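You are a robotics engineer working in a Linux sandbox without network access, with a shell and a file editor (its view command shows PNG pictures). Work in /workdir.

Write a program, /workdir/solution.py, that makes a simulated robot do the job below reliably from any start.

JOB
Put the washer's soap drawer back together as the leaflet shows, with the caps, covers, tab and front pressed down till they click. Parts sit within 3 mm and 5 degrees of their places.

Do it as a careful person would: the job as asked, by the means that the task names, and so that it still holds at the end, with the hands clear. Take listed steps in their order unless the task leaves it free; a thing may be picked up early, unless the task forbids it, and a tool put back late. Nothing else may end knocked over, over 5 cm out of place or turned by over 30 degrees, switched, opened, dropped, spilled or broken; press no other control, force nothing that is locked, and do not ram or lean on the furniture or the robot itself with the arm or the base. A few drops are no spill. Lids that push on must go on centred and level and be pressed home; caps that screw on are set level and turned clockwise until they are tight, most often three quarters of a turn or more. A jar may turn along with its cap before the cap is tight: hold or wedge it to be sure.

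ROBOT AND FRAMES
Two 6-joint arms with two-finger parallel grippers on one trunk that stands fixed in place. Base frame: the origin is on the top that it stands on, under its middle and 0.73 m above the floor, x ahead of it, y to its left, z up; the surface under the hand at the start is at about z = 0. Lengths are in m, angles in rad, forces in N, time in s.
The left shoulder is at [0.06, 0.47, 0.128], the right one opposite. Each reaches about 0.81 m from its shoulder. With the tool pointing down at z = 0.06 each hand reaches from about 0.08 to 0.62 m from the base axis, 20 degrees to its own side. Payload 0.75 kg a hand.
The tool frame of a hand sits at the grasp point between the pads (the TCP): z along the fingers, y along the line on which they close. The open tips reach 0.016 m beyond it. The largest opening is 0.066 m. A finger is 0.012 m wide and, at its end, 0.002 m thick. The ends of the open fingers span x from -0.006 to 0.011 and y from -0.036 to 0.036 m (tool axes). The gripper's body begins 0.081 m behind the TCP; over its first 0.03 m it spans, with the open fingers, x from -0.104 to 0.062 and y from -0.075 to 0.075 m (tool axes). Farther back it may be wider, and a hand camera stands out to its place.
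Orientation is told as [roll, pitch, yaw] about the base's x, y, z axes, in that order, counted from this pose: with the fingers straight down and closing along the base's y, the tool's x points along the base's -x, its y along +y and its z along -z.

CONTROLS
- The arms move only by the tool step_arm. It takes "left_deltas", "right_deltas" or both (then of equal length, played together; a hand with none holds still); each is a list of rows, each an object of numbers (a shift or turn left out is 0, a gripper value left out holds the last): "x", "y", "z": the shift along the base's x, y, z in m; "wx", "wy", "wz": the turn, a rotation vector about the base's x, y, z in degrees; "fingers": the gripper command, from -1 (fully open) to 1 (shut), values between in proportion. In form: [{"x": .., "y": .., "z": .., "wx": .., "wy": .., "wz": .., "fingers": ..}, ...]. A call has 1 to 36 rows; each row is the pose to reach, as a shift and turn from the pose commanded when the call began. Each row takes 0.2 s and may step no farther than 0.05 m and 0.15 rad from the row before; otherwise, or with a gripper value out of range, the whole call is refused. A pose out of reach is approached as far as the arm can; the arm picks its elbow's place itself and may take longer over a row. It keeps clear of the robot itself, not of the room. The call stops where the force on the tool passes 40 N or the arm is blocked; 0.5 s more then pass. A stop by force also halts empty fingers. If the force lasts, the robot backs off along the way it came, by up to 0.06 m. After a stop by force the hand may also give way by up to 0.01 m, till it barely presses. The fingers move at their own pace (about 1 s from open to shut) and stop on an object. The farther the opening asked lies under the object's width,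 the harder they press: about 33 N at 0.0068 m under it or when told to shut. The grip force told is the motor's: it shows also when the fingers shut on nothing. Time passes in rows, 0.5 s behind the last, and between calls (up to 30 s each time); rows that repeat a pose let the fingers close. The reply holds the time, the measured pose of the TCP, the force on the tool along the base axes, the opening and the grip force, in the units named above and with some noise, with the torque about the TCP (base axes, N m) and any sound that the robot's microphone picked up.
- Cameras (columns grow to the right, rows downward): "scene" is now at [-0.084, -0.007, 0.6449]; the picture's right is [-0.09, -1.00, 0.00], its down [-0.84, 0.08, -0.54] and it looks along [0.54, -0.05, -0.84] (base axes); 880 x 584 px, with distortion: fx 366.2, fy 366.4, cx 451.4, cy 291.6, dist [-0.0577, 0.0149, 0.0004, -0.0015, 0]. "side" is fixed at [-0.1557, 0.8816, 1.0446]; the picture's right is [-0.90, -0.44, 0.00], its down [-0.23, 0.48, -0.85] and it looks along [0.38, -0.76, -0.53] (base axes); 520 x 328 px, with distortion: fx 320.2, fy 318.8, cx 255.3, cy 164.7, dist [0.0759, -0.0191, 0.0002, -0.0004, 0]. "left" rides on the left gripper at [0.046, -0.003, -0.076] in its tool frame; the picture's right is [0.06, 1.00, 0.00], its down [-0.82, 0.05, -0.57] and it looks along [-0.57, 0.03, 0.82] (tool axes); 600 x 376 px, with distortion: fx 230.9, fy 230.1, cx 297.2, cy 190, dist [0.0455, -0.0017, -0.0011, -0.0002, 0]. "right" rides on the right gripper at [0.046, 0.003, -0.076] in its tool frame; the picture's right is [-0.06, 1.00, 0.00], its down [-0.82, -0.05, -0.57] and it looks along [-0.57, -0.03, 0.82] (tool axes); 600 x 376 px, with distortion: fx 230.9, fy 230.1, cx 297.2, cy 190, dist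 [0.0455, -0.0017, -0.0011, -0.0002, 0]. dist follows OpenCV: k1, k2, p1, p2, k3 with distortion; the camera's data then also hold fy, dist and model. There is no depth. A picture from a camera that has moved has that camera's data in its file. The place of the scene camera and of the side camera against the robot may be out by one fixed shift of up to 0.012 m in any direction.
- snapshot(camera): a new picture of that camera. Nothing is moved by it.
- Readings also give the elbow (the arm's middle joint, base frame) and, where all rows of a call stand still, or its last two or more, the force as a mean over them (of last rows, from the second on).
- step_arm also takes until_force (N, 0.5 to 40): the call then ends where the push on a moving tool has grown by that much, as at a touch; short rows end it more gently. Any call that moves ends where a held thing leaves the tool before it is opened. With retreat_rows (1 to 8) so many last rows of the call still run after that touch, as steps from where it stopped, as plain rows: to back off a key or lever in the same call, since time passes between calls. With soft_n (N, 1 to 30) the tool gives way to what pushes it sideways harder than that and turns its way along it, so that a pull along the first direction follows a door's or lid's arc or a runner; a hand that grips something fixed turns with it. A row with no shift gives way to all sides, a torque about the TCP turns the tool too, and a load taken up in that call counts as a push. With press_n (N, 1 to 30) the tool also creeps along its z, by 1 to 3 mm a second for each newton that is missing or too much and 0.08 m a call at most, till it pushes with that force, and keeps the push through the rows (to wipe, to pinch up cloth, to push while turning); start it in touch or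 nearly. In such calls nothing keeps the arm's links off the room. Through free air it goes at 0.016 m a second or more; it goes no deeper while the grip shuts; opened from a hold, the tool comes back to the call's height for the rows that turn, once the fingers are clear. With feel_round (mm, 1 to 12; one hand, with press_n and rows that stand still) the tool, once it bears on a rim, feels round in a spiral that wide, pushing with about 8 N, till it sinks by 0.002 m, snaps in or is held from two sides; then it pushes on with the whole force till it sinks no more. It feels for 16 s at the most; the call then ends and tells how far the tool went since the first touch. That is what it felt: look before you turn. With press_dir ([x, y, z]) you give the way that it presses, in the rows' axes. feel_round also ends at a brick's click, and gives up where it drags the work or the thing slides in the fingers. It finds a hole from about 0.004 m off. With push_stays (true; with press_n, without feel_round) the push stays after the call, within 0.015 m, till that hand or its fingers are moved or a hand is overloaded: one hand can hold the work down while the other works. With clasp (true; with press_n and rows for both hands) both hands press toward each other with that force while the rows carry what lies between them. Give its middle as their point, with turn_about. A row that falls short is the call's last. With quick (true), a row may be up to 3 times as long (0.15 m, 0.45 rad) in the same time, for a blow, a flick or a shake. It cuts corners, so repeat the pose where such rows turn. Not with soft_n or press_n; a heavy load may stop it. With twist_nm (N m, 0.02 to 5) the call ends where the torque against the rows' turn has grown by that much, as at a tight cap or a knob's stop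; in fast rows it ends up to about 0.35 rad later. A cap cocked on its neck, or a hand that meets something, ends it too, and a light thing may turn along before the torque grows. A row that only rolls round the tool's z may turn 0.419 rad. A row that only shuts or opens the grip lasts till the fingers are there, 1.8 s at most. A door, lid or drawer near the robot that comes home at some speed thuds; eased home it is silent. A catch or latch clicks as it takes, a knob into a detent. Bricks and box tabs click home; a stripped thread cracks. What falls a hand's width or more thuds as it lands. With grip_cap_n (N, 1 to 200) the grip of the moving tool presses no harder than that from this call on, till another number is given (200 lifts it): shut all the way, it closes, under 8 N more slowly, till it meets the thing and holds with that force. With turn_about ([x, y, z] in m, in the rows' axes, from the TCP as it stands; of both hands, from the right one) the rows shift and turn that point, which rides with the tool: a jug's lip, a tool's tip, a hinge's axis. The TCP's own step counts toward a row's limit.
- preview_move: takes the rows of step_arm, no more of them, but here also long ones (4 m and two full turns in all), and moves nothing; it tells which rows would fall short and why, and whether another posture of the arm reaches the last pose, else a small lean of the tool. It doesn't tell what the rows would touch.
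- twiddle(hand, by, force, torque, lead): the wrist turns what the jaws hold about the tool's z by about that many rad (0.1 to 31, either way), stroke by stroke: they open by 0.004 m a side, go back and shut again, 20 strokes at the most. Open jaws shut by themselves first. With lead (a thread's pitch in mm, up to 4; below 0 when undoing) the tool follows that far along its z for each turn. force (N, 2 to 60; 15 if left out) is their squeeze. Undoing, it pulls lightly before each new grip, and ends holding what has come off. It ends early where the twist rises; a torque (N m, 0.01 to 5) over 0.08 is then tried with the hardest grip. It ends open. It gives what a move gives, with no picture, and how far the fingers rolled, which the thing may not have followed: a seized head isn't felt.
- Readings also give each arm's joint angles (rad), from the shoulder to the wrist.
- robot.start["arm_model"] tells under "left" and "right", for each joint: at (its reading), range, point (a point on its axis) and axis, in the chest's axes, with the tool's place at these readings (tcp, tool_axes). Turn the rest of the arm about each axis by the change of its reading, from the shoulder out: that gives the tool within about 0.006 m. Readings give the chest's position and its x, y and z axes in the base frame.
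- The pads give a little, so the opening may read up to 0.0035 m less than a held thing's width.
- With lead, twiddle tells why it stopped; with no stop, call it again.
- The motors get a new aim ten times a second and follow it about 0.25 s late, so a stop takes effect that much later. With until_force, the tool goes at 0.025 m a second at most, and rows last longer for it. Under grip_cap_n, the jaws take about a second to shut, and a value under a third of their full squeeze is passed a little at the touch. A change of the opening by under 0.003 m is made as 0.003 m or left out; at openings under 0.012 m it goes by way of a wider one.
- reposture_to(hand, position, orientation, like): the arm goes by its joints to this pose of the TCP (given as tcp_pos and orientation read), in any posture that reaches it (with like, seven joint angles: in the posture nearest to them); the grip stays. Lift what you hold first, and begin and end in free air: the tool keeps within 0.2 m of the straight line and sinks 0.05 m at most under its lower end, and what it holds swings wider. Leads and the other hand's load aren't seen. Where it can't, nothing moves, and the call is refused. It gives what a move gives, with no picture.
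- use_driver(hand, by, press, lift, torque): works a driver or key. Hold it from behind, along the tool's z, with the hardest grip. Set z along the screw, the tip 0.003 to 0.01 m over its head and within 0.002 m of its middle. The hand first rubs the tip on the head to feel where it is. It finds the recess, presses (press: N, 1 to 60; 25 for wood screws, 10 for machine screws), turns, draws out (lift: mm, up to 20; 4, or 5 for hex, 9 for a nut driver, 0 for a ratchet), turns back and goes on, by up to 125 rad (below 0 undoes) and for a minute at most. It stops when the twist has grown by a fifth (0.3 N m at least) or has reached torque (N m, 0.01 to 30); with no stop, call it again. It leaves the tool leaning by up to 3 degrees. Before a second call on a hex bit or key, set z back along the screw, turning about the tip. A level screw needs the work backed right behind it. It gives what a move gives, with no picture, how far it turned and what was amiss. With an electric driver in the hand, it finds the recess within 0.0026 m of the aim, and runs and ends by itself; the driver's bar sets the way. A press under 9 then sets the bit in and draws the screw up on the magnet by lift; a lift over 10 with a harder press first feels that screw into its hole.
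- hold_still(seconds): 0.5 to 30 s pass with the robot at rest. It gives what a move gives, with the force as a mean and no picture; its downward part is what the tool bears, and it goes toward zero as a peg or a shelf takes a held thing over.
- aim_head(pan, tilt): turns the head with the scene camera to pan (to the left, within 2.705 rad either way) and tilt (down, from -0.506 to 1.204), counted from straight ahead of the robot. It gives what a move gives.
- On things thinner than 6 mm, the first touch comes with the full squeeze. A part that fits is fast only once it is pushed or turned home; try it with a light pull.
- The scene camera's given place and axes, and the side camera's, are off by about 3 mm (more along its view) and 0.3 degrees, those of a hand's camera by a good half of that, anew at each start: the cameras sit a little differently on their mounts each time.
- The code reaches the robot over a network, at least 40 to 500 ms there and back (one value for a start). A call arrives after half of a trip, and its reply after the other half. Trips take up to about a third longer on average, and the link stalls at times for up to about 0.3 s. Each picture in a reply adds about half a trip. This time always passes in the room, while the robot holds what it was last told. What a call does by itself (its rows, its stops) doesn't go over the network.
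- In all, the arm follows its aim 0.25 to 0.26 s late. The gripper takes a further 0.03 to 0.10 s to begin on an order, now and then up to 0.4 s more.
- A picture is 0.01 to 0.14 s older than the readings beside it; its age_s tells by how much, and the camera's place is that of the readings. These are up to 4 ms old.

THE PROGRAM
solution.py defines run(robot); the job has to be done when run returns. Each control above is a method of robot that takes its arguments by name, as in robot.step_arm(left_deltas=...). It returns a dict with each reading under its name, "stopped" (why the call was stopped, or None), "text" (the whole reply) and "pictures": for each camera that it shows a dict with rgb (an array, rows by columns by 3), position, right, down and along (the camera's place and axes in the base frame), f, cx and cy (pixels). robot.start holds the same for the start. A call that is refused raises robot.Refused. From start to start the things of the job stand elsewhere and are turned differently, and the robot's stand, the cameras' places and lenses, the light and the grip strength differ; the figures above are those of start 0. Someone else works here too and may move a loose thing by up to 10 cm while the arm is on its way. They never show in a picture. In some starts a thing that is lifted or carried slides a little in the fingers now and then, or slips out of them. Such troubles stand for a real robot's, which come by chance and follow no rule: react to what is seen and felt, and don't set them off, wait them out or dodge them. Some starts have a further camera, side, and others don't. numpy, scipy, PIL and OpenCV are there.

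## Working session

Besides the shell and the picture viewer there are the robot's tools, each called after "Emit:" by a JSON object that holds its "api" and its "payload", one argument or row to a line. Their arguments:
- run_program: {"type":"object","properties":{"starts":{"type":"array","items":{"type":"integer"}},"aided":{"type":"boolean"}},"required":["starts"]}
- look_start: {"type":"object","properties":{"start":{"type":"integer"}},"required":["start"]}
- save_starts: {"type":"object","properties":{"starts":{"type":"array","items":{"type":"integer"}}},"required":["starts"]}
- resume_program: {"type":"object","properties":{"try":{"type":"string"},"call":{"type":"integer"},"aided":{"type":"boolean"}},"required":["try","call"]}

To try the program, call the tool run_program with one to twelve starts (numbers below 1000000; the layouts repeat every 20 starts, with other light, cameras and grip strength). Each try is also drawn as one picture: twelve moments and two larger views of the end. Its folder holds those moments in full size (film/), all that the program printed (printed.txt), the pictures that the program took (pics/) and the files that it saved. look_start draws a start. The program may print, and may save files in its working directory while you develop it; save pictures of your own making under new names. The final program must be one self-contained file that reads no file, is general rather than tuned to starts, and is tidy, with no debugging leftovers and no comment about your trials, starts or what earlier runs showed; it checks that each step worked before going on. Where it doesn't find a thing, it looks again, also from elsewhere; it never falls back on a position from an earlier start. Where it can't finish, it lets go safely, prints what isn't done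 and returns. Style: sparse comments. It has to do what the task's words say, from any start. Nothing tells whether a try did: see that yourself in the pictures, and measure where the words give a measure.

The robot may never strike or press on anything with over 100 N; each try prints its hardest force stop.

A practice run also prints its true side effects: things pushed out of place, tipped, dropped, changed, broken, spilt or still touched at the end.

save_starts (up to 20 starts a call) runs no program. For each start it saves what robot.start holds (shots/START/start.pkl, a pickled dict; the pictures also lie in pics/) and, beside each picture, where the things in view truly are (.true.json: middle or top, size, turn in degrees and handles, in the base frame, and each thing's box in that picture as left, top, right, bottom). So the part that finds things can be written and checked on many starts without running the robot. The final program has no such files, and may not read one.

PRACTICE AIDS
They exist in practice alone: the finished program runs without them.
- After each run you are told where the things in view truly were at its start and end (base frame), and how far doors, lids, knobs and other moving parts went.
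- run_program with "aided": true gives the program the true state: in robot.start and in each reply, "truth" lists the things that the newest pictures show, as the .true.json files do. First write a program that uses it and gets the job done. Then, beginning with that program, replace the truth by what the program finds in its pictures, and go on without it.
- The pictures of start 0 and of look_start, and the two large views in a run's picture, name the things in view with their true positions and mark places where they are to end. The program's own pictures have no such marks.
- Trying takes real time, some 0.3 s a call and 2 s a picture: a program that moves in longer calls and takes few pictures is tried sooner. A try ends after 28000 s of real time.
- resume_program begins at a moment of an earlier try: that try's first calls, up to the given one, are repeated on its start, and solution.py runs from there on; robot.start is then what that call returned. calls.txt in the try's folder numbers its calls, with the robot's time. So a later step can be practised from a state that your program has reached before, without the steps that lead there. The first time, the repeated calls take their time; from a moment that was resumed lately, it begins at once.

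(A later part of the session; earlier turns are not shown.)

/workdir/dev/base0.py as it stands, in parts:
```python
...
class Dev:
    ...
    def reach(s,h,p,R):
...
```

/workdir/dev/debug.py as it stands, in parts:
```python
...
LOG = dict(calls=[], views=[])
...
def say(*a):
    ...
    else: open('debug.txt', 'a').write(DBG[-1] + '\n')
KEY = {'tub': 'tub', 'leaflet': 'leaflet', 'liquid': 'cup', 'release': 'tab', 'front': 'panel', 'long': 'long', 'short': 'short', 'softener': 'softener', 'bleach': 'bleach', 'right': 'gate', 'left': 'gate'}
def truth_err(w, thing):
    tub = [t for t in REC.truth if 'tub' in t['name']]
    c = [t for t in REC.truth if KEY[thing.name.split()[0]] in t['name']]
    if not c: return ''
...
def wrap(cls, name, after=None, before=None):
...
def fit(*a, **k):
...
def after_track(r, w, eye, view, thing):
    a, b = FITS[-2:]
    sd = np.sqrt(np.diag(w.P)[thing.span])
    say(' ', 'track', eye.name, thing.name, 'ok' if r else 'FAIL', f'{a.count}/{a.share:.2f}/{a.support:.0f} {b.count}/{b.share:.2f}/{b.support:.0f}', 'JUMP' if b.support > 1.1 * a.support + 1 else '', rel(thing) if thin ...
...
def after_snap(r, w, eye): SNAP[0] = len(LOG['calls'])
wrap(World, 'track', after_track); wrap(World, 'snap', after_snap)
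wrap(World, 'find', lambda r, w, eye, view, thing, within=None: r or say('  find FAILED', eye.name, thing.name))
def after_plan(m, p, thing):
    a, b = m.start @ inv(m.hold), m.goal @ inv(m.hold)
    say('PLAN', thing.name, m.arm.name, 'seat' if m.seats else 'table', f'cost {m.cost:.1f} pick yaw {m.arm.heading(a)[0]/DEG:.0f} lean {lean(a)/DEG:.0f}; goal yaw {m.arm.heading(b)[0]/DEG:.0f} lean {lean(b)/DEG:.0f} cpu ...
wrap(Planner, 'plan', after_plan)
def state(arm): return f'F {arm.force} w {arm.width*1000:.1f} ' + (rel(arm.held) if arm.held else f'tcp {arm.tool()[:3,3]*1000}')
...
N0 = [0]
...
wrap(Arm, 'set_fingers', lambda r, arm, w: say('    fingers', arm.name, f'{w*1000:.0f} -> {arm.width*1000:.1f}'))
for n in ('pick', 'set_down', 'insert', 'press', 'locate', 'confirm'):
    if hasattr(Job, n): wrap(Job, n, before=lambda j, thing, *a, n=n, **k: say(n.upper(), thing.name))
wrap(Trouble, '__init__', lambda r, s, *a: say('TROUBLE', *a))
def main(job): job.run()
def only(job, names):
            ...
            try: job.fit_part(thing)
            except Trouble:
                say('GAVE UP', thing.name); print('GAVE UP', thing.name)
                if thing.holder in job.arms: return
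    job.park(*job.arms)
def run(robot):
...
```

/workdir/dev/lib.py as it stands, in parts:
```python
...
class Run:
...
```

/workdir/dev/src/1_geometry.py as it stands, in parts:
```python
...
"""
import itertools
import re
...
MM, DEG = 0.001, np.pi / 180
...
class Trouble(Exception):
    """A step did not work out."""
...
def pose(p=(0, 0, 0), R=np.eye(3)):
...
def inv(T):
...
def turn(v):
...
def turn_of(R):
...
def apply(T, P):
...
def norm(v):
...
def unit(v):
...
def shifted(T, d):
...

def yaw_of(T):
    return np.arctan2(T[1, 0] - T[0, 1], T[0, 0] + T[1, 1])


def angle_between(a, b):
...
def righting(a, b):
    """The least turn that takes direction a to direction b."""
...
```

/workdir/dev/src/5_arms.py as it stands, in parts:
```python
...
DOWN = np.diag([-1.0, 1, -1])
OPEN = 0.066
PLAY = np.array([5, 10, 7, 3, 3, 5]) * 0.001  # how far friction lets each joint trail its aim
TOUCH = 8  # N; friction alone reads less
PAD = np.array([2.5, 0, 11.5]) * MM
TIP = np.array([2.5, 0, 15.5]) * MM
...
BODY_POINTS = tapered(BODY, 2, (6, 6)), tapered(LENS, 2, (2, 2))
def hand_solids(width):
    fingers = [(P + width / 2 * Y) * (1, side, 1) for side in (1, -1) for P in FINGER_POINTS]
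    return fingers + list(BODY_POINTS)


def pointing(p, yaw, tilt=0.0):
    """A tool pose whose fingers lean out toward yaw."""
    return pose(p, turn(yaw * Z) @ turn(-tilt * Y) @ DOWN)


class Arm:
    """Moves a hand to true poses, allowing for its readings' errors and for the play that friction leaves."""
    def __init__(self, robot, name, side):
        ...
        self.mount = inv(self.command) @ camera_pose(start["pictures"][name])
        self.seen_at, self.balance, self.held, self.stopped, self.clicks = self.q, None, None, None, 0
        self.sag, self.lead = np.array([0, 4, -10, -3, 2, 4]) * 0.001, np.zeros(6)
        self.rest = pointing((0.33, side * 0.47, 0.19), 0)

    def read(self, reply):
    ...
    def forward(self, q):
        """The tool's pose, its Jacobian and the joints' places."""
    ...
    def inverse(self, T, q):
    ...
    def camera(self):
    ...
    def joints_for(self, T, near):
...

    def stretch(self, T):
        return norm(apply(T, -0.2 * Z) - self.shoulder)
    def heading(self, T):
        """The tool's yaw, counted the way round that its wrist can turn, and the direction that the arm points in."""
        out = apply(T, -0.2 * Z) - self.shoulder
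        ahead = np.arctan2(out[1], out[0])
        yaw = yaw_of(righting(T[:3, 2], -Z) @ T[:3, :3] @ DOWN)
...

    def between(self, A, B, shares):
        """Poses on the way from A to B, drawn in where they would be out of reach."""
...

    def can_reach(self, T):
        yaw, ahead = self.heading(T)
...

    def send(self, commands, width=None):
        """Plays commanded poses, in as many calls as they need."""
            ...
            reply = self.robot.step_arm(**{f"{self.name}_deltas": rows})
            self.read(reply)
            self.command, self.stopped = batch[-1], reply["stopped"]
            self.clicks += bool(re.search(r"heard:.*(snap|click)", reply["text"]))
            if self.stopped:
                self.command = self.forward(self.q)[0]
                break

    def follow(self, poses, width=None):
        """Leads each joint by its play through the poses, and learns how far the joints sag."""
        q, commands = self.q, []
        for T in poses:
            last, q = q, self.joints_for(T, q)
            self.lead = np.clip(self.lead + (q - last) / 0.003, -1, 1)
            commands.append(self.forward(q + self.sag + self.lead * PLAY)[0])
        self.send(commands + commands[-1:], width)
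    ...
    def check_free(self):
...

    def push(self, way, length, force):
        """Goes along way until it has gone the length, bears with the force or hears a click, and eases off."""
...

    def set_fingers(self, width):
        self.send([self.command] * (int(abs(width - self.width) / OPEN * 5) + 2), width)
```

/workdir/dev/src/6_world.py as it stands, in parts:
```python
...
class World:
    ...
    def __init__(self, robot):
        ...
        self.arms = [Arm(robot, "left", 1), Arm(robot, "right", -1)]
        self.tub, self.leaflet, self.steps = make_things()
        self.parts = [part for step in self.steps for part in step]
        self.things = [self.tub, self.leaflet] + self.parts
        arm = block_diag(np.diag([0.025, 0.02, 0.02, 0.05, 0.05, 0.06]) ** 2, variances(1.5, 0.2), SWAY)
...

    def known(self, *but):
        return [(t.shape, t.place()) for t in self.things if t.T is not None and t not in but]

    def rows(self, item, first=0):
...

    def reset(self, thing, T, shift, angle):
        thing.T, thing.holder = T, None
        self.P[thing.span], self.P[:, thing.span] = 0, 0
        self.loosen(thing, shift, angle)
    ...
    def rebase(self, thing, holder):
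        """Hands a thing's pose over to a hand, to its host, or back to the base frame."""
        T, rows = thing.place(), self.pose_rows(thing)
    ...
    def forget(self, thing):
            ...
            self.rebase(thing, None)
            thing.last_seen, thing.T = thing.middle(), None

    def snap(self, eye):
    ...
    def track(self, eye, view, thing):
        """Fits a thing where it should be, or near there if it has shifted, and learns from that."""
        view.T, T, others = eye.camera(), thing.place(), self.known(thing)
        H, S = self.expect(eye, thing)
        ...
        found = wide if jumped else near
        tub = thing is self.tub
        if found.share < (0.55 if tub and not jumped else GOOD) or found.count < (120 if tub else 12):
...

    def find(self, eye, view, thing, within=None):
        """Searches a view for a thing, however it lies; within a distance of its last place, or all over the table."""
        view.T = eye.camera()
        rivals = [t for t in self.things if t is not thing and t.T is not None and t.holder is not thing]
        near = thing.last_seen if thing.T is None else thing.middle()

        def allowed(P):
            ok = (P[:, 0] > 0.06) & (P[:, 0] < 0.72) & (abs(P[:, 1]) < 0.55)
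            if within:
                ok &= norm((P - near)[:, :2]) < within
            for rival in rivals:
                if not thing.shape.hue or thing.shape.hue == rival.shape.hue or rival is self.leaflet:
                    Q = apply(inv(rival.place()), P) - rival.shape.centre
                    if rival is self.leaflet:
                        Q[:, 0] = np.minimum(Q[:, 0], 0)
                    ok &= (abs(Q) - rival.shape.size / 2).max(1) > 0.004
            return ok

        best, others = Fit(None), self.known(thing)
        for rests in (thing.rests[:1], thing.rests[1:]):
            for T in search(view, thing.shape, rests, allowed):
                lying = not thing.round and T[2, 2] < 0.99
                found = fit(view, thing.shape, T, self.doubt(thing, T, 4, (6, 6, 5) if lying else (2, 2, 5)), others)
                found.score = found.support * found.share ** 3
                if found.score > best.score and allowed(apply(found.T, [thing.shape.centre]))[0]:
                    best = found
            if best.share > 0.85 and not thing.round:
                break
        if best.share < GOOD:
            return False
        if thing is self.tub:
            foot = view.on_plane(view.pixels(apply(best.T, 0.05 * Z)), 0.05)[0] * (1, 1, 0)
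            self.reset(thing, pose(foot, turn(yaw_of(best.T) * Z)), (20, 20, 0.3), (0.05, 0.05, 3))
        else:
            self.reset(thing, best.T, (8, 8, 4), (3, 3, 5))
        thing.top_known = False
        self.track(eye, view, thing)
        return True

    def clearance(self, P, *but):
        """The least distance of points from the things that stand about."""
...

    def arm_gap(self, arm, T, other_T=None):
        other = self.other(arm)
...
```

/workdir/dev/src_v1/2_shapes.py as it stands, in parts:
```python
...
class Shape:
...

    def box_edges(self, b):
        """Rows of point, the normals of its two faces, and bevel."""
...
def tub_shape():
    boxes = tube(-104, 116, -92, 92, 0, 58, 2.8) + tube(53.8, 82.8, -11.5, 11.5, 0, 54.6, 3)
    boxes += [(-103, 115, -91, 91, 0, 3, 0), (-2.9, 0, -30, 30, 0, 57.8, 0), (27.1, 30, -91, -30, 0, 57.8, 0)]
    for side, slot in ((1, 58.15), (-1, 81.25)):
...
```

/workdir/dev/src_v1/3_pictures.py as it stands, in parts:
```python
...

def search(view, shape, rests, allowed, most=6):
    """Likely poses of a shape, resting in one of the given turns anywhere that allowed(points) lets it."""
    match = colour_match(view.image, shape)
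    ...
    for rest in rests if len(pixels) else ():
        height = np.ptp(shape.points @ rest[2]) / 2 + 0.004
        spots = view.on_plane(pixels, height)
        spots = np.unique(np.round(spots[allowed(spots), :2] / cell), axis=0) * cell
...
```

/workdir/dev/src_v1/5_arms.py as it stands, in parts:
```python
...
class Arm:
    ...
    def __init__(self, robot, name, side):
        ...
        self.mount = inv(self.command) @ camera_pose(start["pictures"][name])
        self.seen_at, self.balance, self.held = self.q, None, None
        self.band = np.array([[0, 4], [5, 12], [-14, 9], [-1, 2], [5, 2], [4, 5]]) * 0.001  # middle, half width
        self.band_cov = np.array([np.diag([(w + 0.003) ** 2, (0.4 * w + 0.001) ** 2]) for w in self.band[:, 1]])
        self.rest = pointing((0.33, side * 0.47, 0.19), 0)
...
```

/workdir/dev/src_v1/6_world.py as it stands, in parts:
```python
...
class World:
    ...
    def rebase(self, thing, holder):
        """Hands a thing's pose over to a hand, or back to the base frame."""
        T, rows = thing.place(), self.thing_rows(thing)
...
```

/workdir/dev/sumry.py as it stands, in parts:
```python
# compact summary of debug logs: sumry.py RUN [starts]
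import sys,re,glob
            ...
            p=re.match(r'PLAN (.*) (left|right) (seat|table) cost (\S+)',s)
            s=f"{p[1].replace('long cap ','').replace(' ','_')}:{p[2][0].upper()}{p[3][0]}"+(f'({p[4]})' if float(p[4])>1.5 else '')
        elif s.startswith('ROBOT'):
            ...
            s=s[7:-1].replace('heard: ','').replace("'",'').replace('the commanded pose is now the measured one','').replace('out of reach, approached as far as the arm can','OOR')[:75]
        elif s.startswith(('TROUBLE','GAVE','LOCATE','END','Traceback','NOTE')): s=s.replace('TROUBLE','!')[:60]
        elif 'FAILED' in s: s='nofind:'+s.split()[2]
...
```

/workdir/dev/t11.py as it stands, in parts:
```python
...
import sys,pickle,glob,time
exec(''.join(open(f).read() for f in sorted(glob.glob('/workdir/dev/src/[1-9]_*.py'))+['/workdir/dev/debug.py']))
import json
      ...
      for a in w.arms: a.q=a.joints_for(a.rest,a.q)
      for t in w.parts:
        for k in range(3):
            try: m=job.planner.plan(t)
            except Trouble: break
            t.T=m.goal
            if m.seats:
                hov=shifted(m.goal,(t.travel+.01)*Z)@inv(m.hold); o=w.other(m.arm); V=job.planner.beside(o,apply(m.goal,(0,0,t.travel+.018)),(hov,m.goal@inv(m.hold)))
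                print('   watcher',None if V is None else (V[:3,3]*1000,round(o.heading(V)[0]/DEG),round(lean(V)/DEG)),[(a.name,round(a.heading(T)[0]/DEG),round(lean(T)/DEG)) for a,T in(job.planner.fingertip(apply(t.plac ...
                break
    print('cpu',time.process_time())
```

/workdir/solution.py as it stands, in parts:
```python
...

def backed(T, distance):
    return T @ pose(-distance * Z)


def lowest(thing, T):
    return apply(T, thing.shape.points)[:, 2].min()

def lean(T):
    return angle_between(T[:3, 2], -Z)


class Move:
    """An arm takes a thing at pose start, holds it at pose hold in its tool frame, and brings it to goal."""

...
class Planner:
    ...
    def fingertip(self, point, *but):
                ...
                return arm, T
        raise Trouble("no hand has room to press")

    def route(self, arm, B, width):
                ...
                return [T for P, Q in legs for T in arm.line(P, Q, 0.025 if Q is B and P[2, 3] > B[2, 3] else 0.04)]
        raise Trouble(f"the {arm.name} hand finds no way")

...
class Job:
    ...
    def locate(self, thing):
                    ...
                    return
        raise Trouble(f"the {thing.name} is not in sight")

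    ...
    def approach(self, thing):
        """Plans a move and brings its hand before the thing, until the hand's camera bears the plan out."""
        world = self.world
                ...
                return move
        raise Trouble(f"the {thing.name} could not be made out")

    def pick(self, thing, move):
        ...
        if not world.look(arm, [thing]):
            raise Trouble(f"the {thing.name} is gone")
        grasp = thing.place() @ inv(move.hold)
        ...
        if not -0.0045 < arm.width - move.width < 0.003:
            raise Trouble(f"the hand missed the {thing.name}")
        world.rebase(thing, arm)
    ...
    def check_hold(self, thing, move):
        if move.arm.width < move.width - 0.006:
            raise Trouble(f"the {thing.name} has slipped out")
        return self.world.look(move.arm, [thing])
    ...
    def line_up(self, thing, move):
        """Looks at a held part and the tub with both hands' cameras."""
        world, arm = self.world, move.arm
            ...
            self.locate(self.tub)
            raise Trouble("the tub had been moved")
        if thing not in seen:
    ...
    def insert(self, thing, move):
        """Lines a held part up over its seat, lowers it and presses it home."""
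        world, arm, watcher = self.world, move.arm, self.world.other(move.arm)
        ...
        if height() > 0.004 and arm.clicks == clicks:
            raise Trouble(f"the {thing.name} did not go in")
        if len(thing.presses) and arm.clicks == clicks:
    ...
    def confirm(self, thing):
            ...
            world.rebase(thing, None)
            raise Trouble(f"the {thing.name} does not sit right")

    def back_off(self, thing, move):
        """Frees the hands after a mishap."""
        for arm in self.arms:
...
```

View /workdir/v/ov.png

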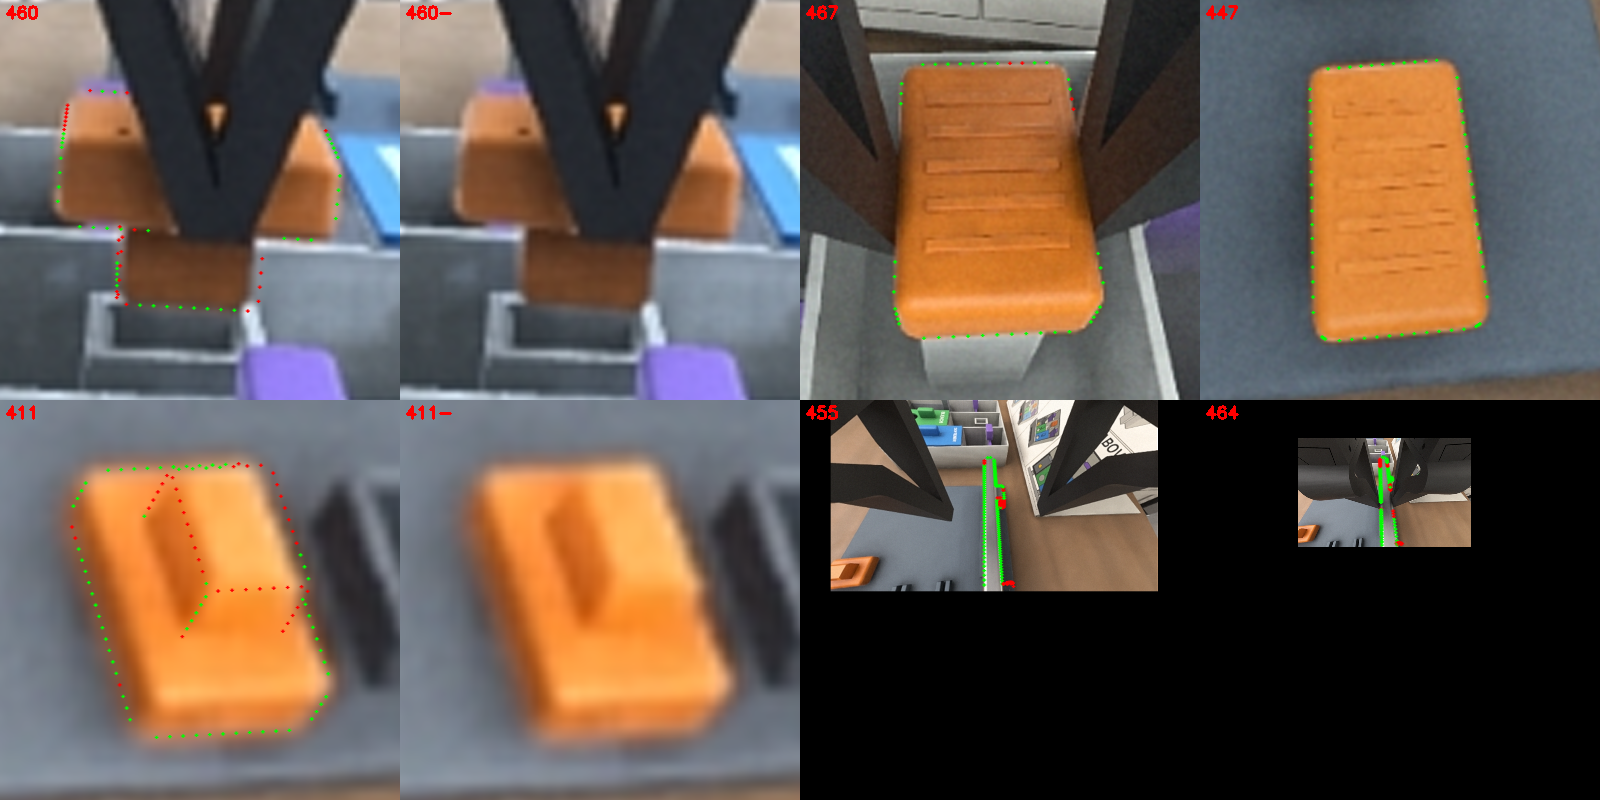

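```bash
cd /workdir; cat > dev/stiff.py <<'EOF'
exec(open('/workdir/dev/lib.py').read())
class F:
    def __init__(s,st): s.start=st
for name in ('012_start1','012_start3','012_start7'):
    R=Run(name); arms={n:Arm(F(R.L['start']),n,s) for n,s in (('left',1),('right',-1))}; D={n:[] for n in arms}
    for i,(nm,kw,r) in enumerate(R.calls[:440]):
        if nm!='step_arm': continue
        n='left' if 'left_deltas' in kw else 'right'; a=arms[n]; row=kw[n+'_deltas'][-1]
        a.command=pose(a.command[:3,3]+[row[k] for k in 'xyz'],turn(np.array([row[k] for k in('wx','wy','wz')])*DEG)@a.command[:3,:3]); a.read(r)
        if r['stopped']: a.command=a.forward(a.q)[0]; continue
        J=a.forward(a.q)[1]; D[n].append(np.r_[a.inverse(a.command,a.q)-a.q,J.T@np.r_[a.force,r[n+'_ft_torque']],a.force])
    for n in ('right',):
        d=np.array(D[n])
        print(name,n,[ (round(-np.polyfit(d[:,j],d[:,6+j],1)[0],1),round(np.corrcoef(d[:,j],d[:,6+j])[0,1],2)) for j in range(6)])
        hard=d[d[:,14]>10]; print('  pressing only',len(hard),[ round(-np.polyfit(hard[:,6+j],hard[:,j],1)[0]**-1,1) for j in range(6)])
a=arms['right']; print(a.limits.T, a.at); print(a.pivots, a.axes, a.home)
print(R.L['start']['arm_model']['right'].keys(), [k for k in R.L['start'].keys()])
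EOF
python3 dev/stiff.py
```

```text
012_start1 right [(np.float64(15.8), np.float64(-0.34)), (np.float64(75.6), np.float64(-0.58)), (np.float64(15.1), np.float64(-0.26)), (np.float64(-0.8), np.float64(0.06)), (np.float64(-4.5), np.float64(0.18)), (np.float64(1.4), np.float64(-0.3))]
  pressing only 23 [np.float64(-363.2), np.float64(224.7), np.float64(239.8), np.float64(-95.0), np.float64(135.8), np.float64(-16.9)]
012_start3 right [(np.float64(7.2), np.float64(-0.13)), (np.float64(69.8), np.float64(-0.56)), (np.float64(16.7), np.float64(-0.27)), (np.float64(0.5), np.float64(-0.05)), (np.float64(-1.2), np.float64(0.03)), (np.float64(1.3), np.float64(-0.31))]
  pressing only 17 [np.float64(984.5), np.float64(208.5), np.float64(308.6), np.float64(-85.6), np.float64(257.6), np.float64(-210.6)]
012_start7 right [(np.float64(13.5), np.float64(-0.35)), (np.float64(40.5), np.float64(-0.45)), (np.float64(15.4), np.float64(-0.28)), (np.float64(-1.8), np.float64(0.17)), (np.float64(-7.3), np.float64(0.23)), (np.float64(1.4), np.float64(-0.31))]
  pressing only 12 [np.float64(-155.0), np.float64(157.0), np.float64(-157.2), np.float64(-37.8), np.float64(220.8), np.float64(47.5)]
[[-3.05 -1.82  0.03 -3.05 -1.83 -3.05]
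 [ 3.05  1.22  3.11  3.05  2.2   3.05]] [0.89 0.17 1.37 0.   1.62 0.88]
[[ 0.06 -0.47  0.08]
 [ 0.06 -0.47  0.13]
 [ 0.13 -0.39  0.41]
 [ 0.26 -0.23  0.42]
 [ 0.32 -0.15  0.42]
 [ 0.32 -0.15  0.32]] [[ 0.    0.    1.  ]
 [-0.77  0.63  0.  ]
 [-0.77  0.63  0.  ]
 [ 0.63  0.77  0.03]
 [-0.77  0.63  0.  ]
 [-0.01 -0.02 -1.  ]] [[-1.   -0.01 -0.01  0.32]
 [-0.01  1.   -0.02 -0.16]
 [ 0.01 -0.02 -1.    0.22]
 [ 0.    0.    0.    1.  ]]
dict_keys(['at', 'range', 'point', 'axis', 'slides', 'tcp', 'tool_axes']) ['stopped', 'text', 't', 'left_tcp_pos', 'left_orientation', 'left_contact_force', 'left_ft_torque', 'left_gripper_width', 'left_gripper_force', 'left_joint angles', 'left_elbow', 'right_tcp_pos', 'right_orientation', 'right_contact_force', 'right_ft_torque', 'right_gripper_width', 'right_gripper_force', 'right_joint angles', 'right_elbow', 'chest position', 'chest axes', 'head pan, tilt', 'truth', 'pictures', 'arm_model']
```

```bash
cd /workdir; cat > dev/stiff.py <<'EOF'
exec(open('/workdir/dev/lib.py').read())
np.set_printoptions(precision=1,linewidth=200)
class F:
    def __init__(s,st): s.start=st
for name,rng in (('012_start1',(66,76)),('012_start3',(176,185)),('012_start7',(441,449))):
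    R=Run(name); arms={n:Arm(F(R.L['start']),n,s) for n,s in (('left',1),('right',-1))}
    for i,(nm,kw,r) in enumerate(R.calls[:rng[1]]):
        if nm!='step_arm': continue
        n='left' if 'left_deltas' in kw else 'right'; a=arms[n]; row=kw[n+'_deltas'][-1]
        a.command=pose(a.command[:3,3]+[row[k] for k in 'xyz'],turn(np.array([row[k] for k in('wx','wy','wz')])*DEG)@a.command[:3,:3]); a.read(r)
        if r['stopped']: a.command=a.forward(a.q)[0]; continue
        T,J,_=a.forward(a.q)
        if i+1>=rng[0]: print(i+1,n[0],'lag',(a.inverse(a.command,a.q)-a.q)*1000,'tau',J.T@np.r_[a.force,r[n+'_ft_torque']],'F',a.force,'c-m',(a.command[:3,3]-T[:3,3])*1000,T[:3,3]*1000,'snap' if 'snap' in r['text'] else '')
EOF
python3 dev/stiff.py
```

```text
66 r lag [  3.6  11.6   3.  -13.3 -12.8   4. ] tau [-0.1 -2.5 -1.6 -0.1 -0.1  0. ] F [0.7 0.5 5. ] c-m [ 1.1  0.2 -6.7] [348.5 -64.2  56.5] 
67 r lag [  4.1  17.4   0.9 -14.7 -12.2   4.2] tau [ 0.4 -2.3 -0.9  0.1  0.4  0.1] F [-1.6 -0.8  5.1] c-m [ 1.1  0.2 -9. ] [348.5 -64.2  53.8] 
68 r lag [  3.5  14.9   4.7 -14.8 -13.4   3.7] tau [ 0.4 -5.2 -2.4 -0.   0.4  0.1] F [-2.1 -1.4 10.6] c-m [ 0.9 -0.6 -8.8] [348.7 -63.4  48.6] 
69 r lag [  3.6   7.7  -4.3 -14.9   2.7   4.2] tau [ 0.3 -1.2 -1.2  0.  -0.5  0. ] F [0.6 1.9 1.8] c-m [ 0.9 -0.5 -2.7] [348.7 -63.5  48.6] 
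70 r lag [  3.4  14.    1.8 -14.6  -8.8   3.7] tau [-0.1 -5.4 -2.8 -0.2  0.2  0.1] F [-0.8 -1.  10.8] c-m [ 0.9 -0.6 -7.6] [348.7 -63.4  48.5] 
71 r lag [  3.   22.4   2.7 -13.6 -12.1   4. ] tau [ 0.1 -6.7 -3.2 -0.2  0.4  0.1] F [-1.8 -2.  13.7] c-m [  0.7  -0.9 -12. ] [348.9 -63.1  47.9] 
72 r lag [  2.5  30.9   4.7 -12.7 -17.7   4.2] tau [ 0.2 -8.  -3.8 -0.1  0.6  0. ] F [-2.2 -2.3 16.4] c-m [  0.6  -1.2 -16.8] [349.  -62.8  47.7] 
73 r lag [  2.9  38.6   6.6 -13.7 -20.1   5.1] tau [ 0.5 -9.6 -3.7  0.2  1.4  0.1] F [-4.8 -5.  20.5] c-m [ -0.   -1.9 -21.2] [349.6 -62.1  47.1] 
74 r lag [  1.7  45.7   9.1  -8.7 -12.3   7.6] tau [  0.2 -11.   -4.9  -0.3   0.8   0.1] F [-3.9 -4.3 22.3] c-m [ -2.1  -4.2 -25.5] [351.7 -59.8  46.4] snap
75 r lag [  2.5  16.1 -18.9  -8.6  14.9   5.5] tau [-0.3 -1.4 -0.8 -0.4 -0.3  0.1] F [-0.1 -0.7  2. ] c-m [ 1.1  0.9 -2.7] [348.5 -64.9  46.5] 
76 r lag [  1.9  16.3 -15.4 -12.7   5.7   8. ] tau [ 0.3 -3.2 -1.6  0.1  0.2 -0. ] F [-1.1 -0.6  6.5] c-m [ 2.4  0.9 -3.8] [347.2 -64.9  47.6] snap
176 r lag [ -2.9   8.8 -13.9  -0.4  10.6  -4.3] tau [ 0.  -0.  -0.2  0.  -0.1  0.1] F [0.4 0.8 0.1] c-m [ 2.1  0.3 -0. ] [ 351.2 -131.    91. ] 
177 r lag [ -2.5  14.  -15.    1.2   8.   -4.6] tau [ 0.6 -0.3 -0.3  0.3 -0.1  0.1] F [-0.6  1.4  0.6] c-m [ 2.2  1.1 -2. ] [ 351.1 -131.8   88. ] 
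178 r lag [-2.2 20.6 -8.9 -0.9  1.7 -4.4] tau [-0.1 -3.9 -2.1  0.1  0.5  0. ] F [-0.4 -0.9  9.5] c-m [ 1.8  0.2 -6.7] [ 351.5 -130.9   82.7] 
179 r lag [ -2.5  12.9 -19.4  -0.5  14.8  -3.7] tau [ 0.3 -0.4 -0.5  0.2 -0.2  0. ] F [0.  1.2 0.9] c-m [ 2.4  0.9 -0.3] [ 350.9 -131.6   83. ] 
180 r lag [ -1.8  18.5 -11.1  -1.7   3.7  -3.5] tau [-0.6 -3.6 -2.7 -0.1 -0.1  0. ] F [2.2 0.7 8.5] c-m [ 2.   0.5 -5.2] [ 351.3 -131.2   82.9] 
181 r lag [-1.7 25.7 -6.6 -1.6 -2.3 -4.1] tau [-0.3 -6.  -2.9  0.1  0.8  0.1] F [-1.3 -2.4 14.3] c-m [ 1.6  0.1 -9.7] [ 351.7 -130.8   82.4] 
182 r lag [ -2.   33.2  -0.9  -0.6 -13.2  -5.5] tau [-0.4 -6.9 -2.7  0.   1.5  0. ] F [-3.1 -4.8 16.7] c-m [  1.6   0.1 -14.6] [ 351.7 -130.8   82.3] 
183 r lag [ -1.9  42.6  -1.7  -1.2 -16.9  -5.6] tau [ 0.4 -9.1 -3.5  0.4  2.   0. ] F [-5.7 -5.3 22.4] c-m [  1.9   0.3 -18.6] [ 351.4 -131.    81.3] snap
184 r lag [ -1.8  16.5 -24.4  -0.6  17.7  -2.8] tau [ 0.3 -0.   0.5  0.1  0.2  0. ] F [-2.1 -1.3 -0.2] c-m [ 2.7  1.7 -0.5] [ 350.6 -132.4   81.5] 
185 r lag [ -1.7  16.  -24.1  -0.4  13.4  -0.9] tau [-0.1 -0.3  0.6 -0.   0.5 -0. ] F [-1.6 -2.2  0.9] c-m [ 3.2  2.3 -0.4] [ 350.1 -133.    81.4] 
441 l lag [ -2.3  11.4   1.7 -17.1 -10.   -8.9] tau [ 0.8 -2.3 -1.1  0.3  0.2 -0. ] F [-1.4 -0.4  4.5] c-m [ 4.4  1.6 -6.7] [304.5 -12.3  47. ] 
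442 l lag [ -2.3  18.6   3.4 -16.6 -11.9  -6.8] tau [ 0.  -6.  -3.1  0.   0.2  0. ] F [-0.2  0.1 11.4] c-m [  4.    2.2 -11.1] [304.9 -12.9  46.4] 
443 l lag [ -1.9  11.6  -8.6 -16.8   4.2  -6.6] tau [ 0.2 -2.2 -1.2  0.  -0.  -0. ] F [-0.4  0.2  3.9] c-m [ 4.1  1.6 -3.7] [304.8 -12.3  46.7] 
444 l lag [ -2.   15.9   0.5 -16.8  -9.2  -6.6] tau [-0.1 -3.1 -1.4  0.   0.3  0.1] F [-0.4  1.   5.9] c-m [ 4.1  1.7 -8.7] [304.8 -12.4  46.7] 
445 l lag [ -1.6  22.1   4.5 -18.5 -14.4  -5.6] tau [-0.1 -6.9 -3.6 -0.   0.2  0. ] F [ 0.   0.4 13. ] c-m [  3.9   2.3 -13.3] [305.  -13.   46.3] 
446 l lag [ -1.5  30.5   5.9 -18.3 -20.1  -5.4] tau [-0.2 -8.5 -3.5  0.   1.1  0. ] F [-1.7  4.  16.7] c-m [  3.8   2.3 -18.2] [305.1 -13.   46.2] 
447 l lag [ -1.7  39.6   2.2 -18.  -19.7  -5.4] tau [ 0.6 -9.9 -4.   0.2  1.4  0. ] F [-3.8  4.8 19.7] c-m [  3.8   2.4 -22.1] [305.1 -13.1  45.1] snap
448 l lag [ -1.7  12.5  -9.9 -16.8   4.5  -6.3] tau [-0.1 -1.2 -0.  -0.1  0.4 -0. ] F [-1.2  2.9  2.2] c-m [ 4.1  1.4 -3.9] [304.8 -12.1  45.4] 
449 l lag [ -1.4   8.1 -11.8 -19.6  -1.1  -7.5] tau [0.  0.7 1.3 0.  0.8 0. ] F [-2.1  3.8 -0.6] c-m [ 5.3 -0.2 -1. ] [303.6 -10.5  42.5] 
```

```bash
cd /workdir/dev; rm -rf src_v2; cp -r src src_v2; cd src
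python3 - <<'EOF'
import re
def sub(f,a,b,n=1):
    s=open(f).read(); assert s.count(a)>=1,(f,a); open(f,'w').write(s.replace(a,b) if n==0 else s.replace(a,b,n))
sub('1_geometry.py','import itertools','import copy\nimport itertools')
sub('1_geometry.py','return np.arctan2(T[1, 0] - T[0, 1], T[0, 0] + T[1, 1])','return np.arctan2(T[..., 1, 0] - T[..., 0, 1], T[..., 0, 0] + T[..., 1, 1])')
sub('1_geometry.py','''def yaw_of(T):''','''def backed(T, distance):
    return T @ pose(-distance * Z)


def yaw_of(T):''')
sub('2_shapes.py','''    def box_edges(self, b):''','''    def with_solid(self, other, at):
        """This shape, partly hidden by another one at a shift."""
        both = copy.copy(self)
        both.boxes = np.vstack([self.boxes, other.boxes + np.r_[np.repeat(at, 2), 0]])
        both.rods = np.vstack([self.rods, other.rods + np.r_[at[:2], 0, at[2], at[2], 0]])
        return both

    def box_edges(self, b):''')
sub('2_shapes.py','(-103, 115, -91, 91, 0, 3, 0)','(-103, 115, -91, 91, 0, 4, 0)')
sub('3_pictures.py','''def search(view, shape, rests, allowed, most=6):
    """Likely poses of a shape, resting in one of the given turns anywhere that allowed(points) lets it."""''','''def search(view, shape, rests, level, allowed, most=6):
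    """Likely poses of a shape that rests on a level in one of the given turns, where allowed(points) lets it."""''')
sub('3_pictures.py','/ 2 + 0.004\n','/ 2 + level\n')
EOF
cat > 4_things.py <<'EOF'
# ---------------------------------------------------------------- things

UPRIGHT = [np.eye(3)]


def tipped(axis, *degrees):
    return [turn(a * DEG * axis) for a in degrees]


class Thing:
    """A shape and, once found, its pose T: in the base frame, or in that of its holder.

    It can be set down in the turns stands, and may also be found in the turns lies; spins counts the turns about its z
    that look alike. A part has a seat (mm) in its host and begins to enter it at the height travel above that.
    It has grips (point, closing axis, width, cost) and, if it clicks, a point to be pressed on.
    """

    def __init__(self, name, shape, stands=UPRIGHT, lies=(), spins=1, host=None, seat=(0, 0, 0), travel=0, grips=(),
                 button=None):
        self.name, self.shape, self.stands, self.lies, self.spins, self.host = name, shape, stands, lies, spins, host
        self.seat, self.travel = pose(np.array(seat) * MM), travel * MM
        self.grips = [(np.array(point) * MM, axis, width * MM, cost) for point, axis, width, cost in grips]
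        self.button = None if button is None else np.array(button) * MM
        self.round, self.looks = not len(shape.boxes), shape
        self.T = self.holder = self.span = None
        self.last_seen, self.inspected, self.top_known, self.home = np.array([0.35, 0, 0]), False, False, False

    def place(self):
        return self.holder.place() @ self.T if self.holder else self.T

    def goal(self):
        return self.host.place() @ self.seat

    def middle(self):
        return self.last_seen if self.T is None else apply(self.place(), self.shape.centre)

    def lowest(self, T):
        return apply(T, self.shape.points)[:, 2].min()

    def spun(self, T):
        return [T @ pose(R=turn(2 * np.pi * k / self.spins * Z)) for k in range(self.spins)]

    def spun_like(self, T, goal):
        return min(self.spun(T), key=lambda S: norm(turn_of(inv(S) @ goal)))

    def is_near(self, T, goal, shift, angle):
        """Whether the poses T and goal differ by less than so many mm and degrees, spins aside."""
        askew = angle_between(T[:3, 2], goal[:3, 2]) if self.round else norm(turn_of(inv(self.spun_like(T, goal)) @ goal))
        return norm(apply(T, self.shape.centre) - apply(goal, self.shape.centre)) < shift * MM and askew < angle * DEG


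def cap(name, radius, height, hue, host, seat, travel):
    return Thing(name, Shape(rods=[(0, 0, radius, 0, height, 1.5)], hue=hue, step=2), tipped(Y, 0, 90), (), 24,
                 host, seat, travel, [((0, 0, height - 13), Y, 2 * radius, 0)], (0, 0, height))


def cover(name, length, hue, tub, y):
    return Thing(name, cover_shape(length, hue), UPRIGHT, tipped(Y, 180) + tipped(X, 146, -146), 1,
                 tub, (length / 2 - 102, y, 51), 7, [((9, 0, 17), Y, 12, 0)], (4, 0, 26))


def gate(name, tub, x, y):
    shape = Shape([(-2, 2, -28, 28, 0, 52, 0), (-6, 6, -12, 12, 51, 72, 1.5)], hue=(266, 24, 0.25))
    return Thing(name, shape, tipped(Y, 86), tipped(Y, 0, 35, 65, 105), 2, tub, (x, y, 4), 54,
                 [((0, 0, 61), X, 12, 0), ((0, 0, 63), Y, 24, 1)])


def make_things():
    """The tub, the leaflet, and the parts in the leaflet's order."""
    tub = Thing("tub", tub_shape())
    leaflet = Thing("leaflet", Shape([(0, 3, -210, 210, 0, 306, 0)], step=8, pale=True), tipped(Y, 29))
    cup = Thing("liquid cup", cup_shape(), tipped(X, 0, 90, -90), tipped(Y, 90, -90, -160), 1, tub, (-53, 60.4, 4), 54,
                [((41.5, 0, 62), Y, 26, 0), ((41.5, 0, 62), X, 12, 1)])
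    tab_shape = Shape([(-21, 21, -14, 14, 14, 28, 2.5), (-10.5, 10.5, -7.5, 7.5, 0, 15, 0.5)], hue=(24, 14, 0.62), step=2)
    tab = Thing("release tab", tab_shape, tipped(X, 0, 90), tipped(X, 67, 180) + tipped(Y, 55, 90), 2, tub, (68.3, 0, 41), 14,
                [((0, 0, 20), Y, 28, 0), ((0, 0, 20), X, 42, 1)], (0, 0, 28))
    panel = Thing("front panel", panel_shape(), UPRIGHT, tipped(Y, 90, -90, 20, -20, 40, -40, 65, -65), 1,
                  tub, (-118.5, 0, 0), 22, [((-5.1, 0, 70), X, 14, 0)] + [((9, y, 46), Y, 20, 2) for y in (-55, 55)], (-5.1, 0, 82))
    teal, yellow, blue, green = (180, 16, 0.25), (50, 14, 0.35), (210, 16, 0.42), (125, 35, 0.25)
    parts = [cap(f"{column} cap", 10, 42, teal, tub, (*post, 6), 35) for column, post in zip(("bleach", "softener"), POSTS)]
    parts += [cover("softener cover", 130, blue, tub, -60.4), cover("bleach cover", 100, green, tub, 0),
              gate("right gate", tub, 81.25, -60.4), gate("left gate", tub, 58.15, 60.4), cup,
              tab, cap("short cap", 9, 36, yellow, cup, (-12.1, 0, 6), 28), panel]
    return tub, leaflet, parts


EOF
python3 - <<'EOF'
def sub(f,a,b):
    s=open(f).read(); assert s.count(a)==1,(f,a,s.count(a)); open(f,'w').write(s.replace(a,b))
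def between(f,a,b,new):
    s=open(f).read(); i=s.index(a); j=s.index(b,i); open(f,'w').write(s[:i]+new+s[j:])
f='5_arms.py'
sub(f,'OPEN = 0.066\n','OPEN = 0.066\nREACH = 0.584  # from shoulder to wrist\nLINK, MAST = 0.045, 0.055  # radii\n')
sub(f,'TOUCH = 8 ','STIFFNESS = np.array([250, 250, 250, 80, 80, 80])  # N m per rad\nTOUCH = 8 ')
sub(f,'''def pointing(''','''def lean(T):
    return np.arccos(np.clip(-T[..., 2, 2], -1, 1))


def pointing(''')
sub(f,'''        self.seen_at, self.balance, self.held, self.stopped, self.clicks = self.q, None, None, None, 0
''','''        self.seen_at, self.balance, self.held = self.q, None, None
        self.stopped = self.clicked = self.slipped = False
''')
between(f,'    def stretch(self, T):','    def between(','''    def outstretch(self, T):
        """From the shoulder to the wrist."""
        return T[..., :3, 3] - 0.2 * T[..., :3, 2] - self.shoulder

    def stretch(self, T):
        return norm(self.outstretch(T))

    def heading(self, T):
        """The tool's yaw, counted the way round that its wrist can turn, and the direction that the arm points in."""
        out = self.outstretch(T)
        ahead = np.arctan2(out[..., 1], out[..., 0])
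        return ahead + (yaw_of(T[..., :3, :3] @ DOWN) - ahead + np.pi) % (2 * np.pi) - np.pi, ahead

''')
sub(f,'''            out = apply(T, -0.2 * Z) - self.shoulder
            excess''','''            out = self.outstretch(T)
            excess''')
between(f,'    def can_reach(','    def send(','''    def links(self, T):
        """Points along the wrist and forearm with the tool at T."""
        out = self.outstretch(T)
        elbow = out / 2 + unit(np.cross(np.cross(out, Z), out)) * np.sqrt(max(0.303 ** 2 - out @ out / 4, 0))
        return self.shoulder + np.vstack([out + np.outer((0.08, 0.04), T[:3, 2]), np.linspace(out, elbow, 8)])

    def spheres(self, T):
        """Middles and radii of balls round the hand and the links."""
        hand, links = apply(T, HAND[::2]), self.links(T)
        return np.vstack([hand, links]), np.r_[np.full(len(hand), 0.008), np.full(len(links), LINK)]

    def clears_mast(self, T):
        middles, radii = self.spheres(T)
        return (norm(middles[:, :2]) - radii).min() > MAST

    def can_reach(self, T):
        yaw, ahead = self.heading(T)
        if not (0.22 < self.stretch(T) < REACH and abs(yaw - ahead) < 2.8 and self.clears_mast(T)):
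            return False
        q = self.at
        for step in self.between(self.home, T, (0.25, 0.5, 0.75, 1)):
            q = self.joints_for(step, q)
        return bool(np.all((q > self.limits[:, 0] + 0.12) & (q < self.limits[:, 1] - 0.12))) and q[4] > 0.25

''')
sub(f,'''    return fingers + list(BODY_POINTS)

''','''    return fingers + list(BODY_POINTS)


HAND = np.vstack(hand_solids(OPEN))

''')
between(f,'            self.read(reply)\n','    def follow(','''            self.read(reply)
            text, self.command = reply["text"], batch[-1]
            for sound in re.findall("snap|click|pop", "".join(re.findall("heard:.*", text))):
                self.clicked = sound != "pop"
            self.slipped |= "left the tool" in text
            self.stopped = bool(reply["stopped"] or re.search("out of reach|leant on", text))
            if reply["stopped"]:
                self.command = self.forward(self.q)[0]
            elif "out of reach" in text:
                self.command = self.forward(self.q + self.sag + self.lead * PLAY)[0]
            if self.stopped:
                break

''')
between(f,'    def push(self, way','    def set_fingers(','''    def draw_back(self, d):
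        """Shifts the hand, as far as it is within reach."""
        T = self.tool()
        self.slide(self.between(T, shifted(T, d), [1])[0][:3, 3] - T[:3, 3], 0.012)

    def lower(self, length, force):
        """Goes down until it has gone the length, bears with the force or hears a click."""
        top, sent, gone = self.tool()[2, 3], 0, 0
        while gone < length and self.force[2] < force and sent - gone < 0.025 and not self.clicked:
            step = 0.01 if sent and self.force[2] < 2.5 and length - gone > 0.016 else 0.005
            self.slide(-step * Z, 0.004)
            sent, gone = sent + step, top - self.tool()[2, 3]
            if self.stopped:
                break

    def press(self, most):
        """Bears straight down ever harder, until it hears a click."""
        start, q = self.command, self.inverse(self.command, self.q)
        per_newton = -self.forward(self.q)[1][2] / STIFFNESS
        for force in range(4, 60, 4):
            if self.clicked or self.force[2] > most:
                break
            self.send([self.forward(q + force * per_newton)[0]] * 3)
            if self.stopped:
                return
        self.send([start] * 3)

    def ease(self):
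        if self.force[2] > 3:
            self.slide((self.force[2] - 2) / 1500 * Z)

''')
open(f,'a').write('\n\n') if not open(f).read().endswith('\n\n\n') else None
s=open(f).read().rstrip('\n')+'\n\n\n'; open(f,'w').write(s)

f='6_world.py'
sub(f,'''        self.tub, self.leaflet, self.steps = make_things()
        self.parts = [part for step in self.steps for part in step]
''','''        self.tub, self.leaflet, self.parts = make_things()
''')
sub(f,'''    def known(self, *but):
        return [(t.shape, t.place()) for t in self.things if t.T is not None and t not in but]
''','''    def around(self, thing):
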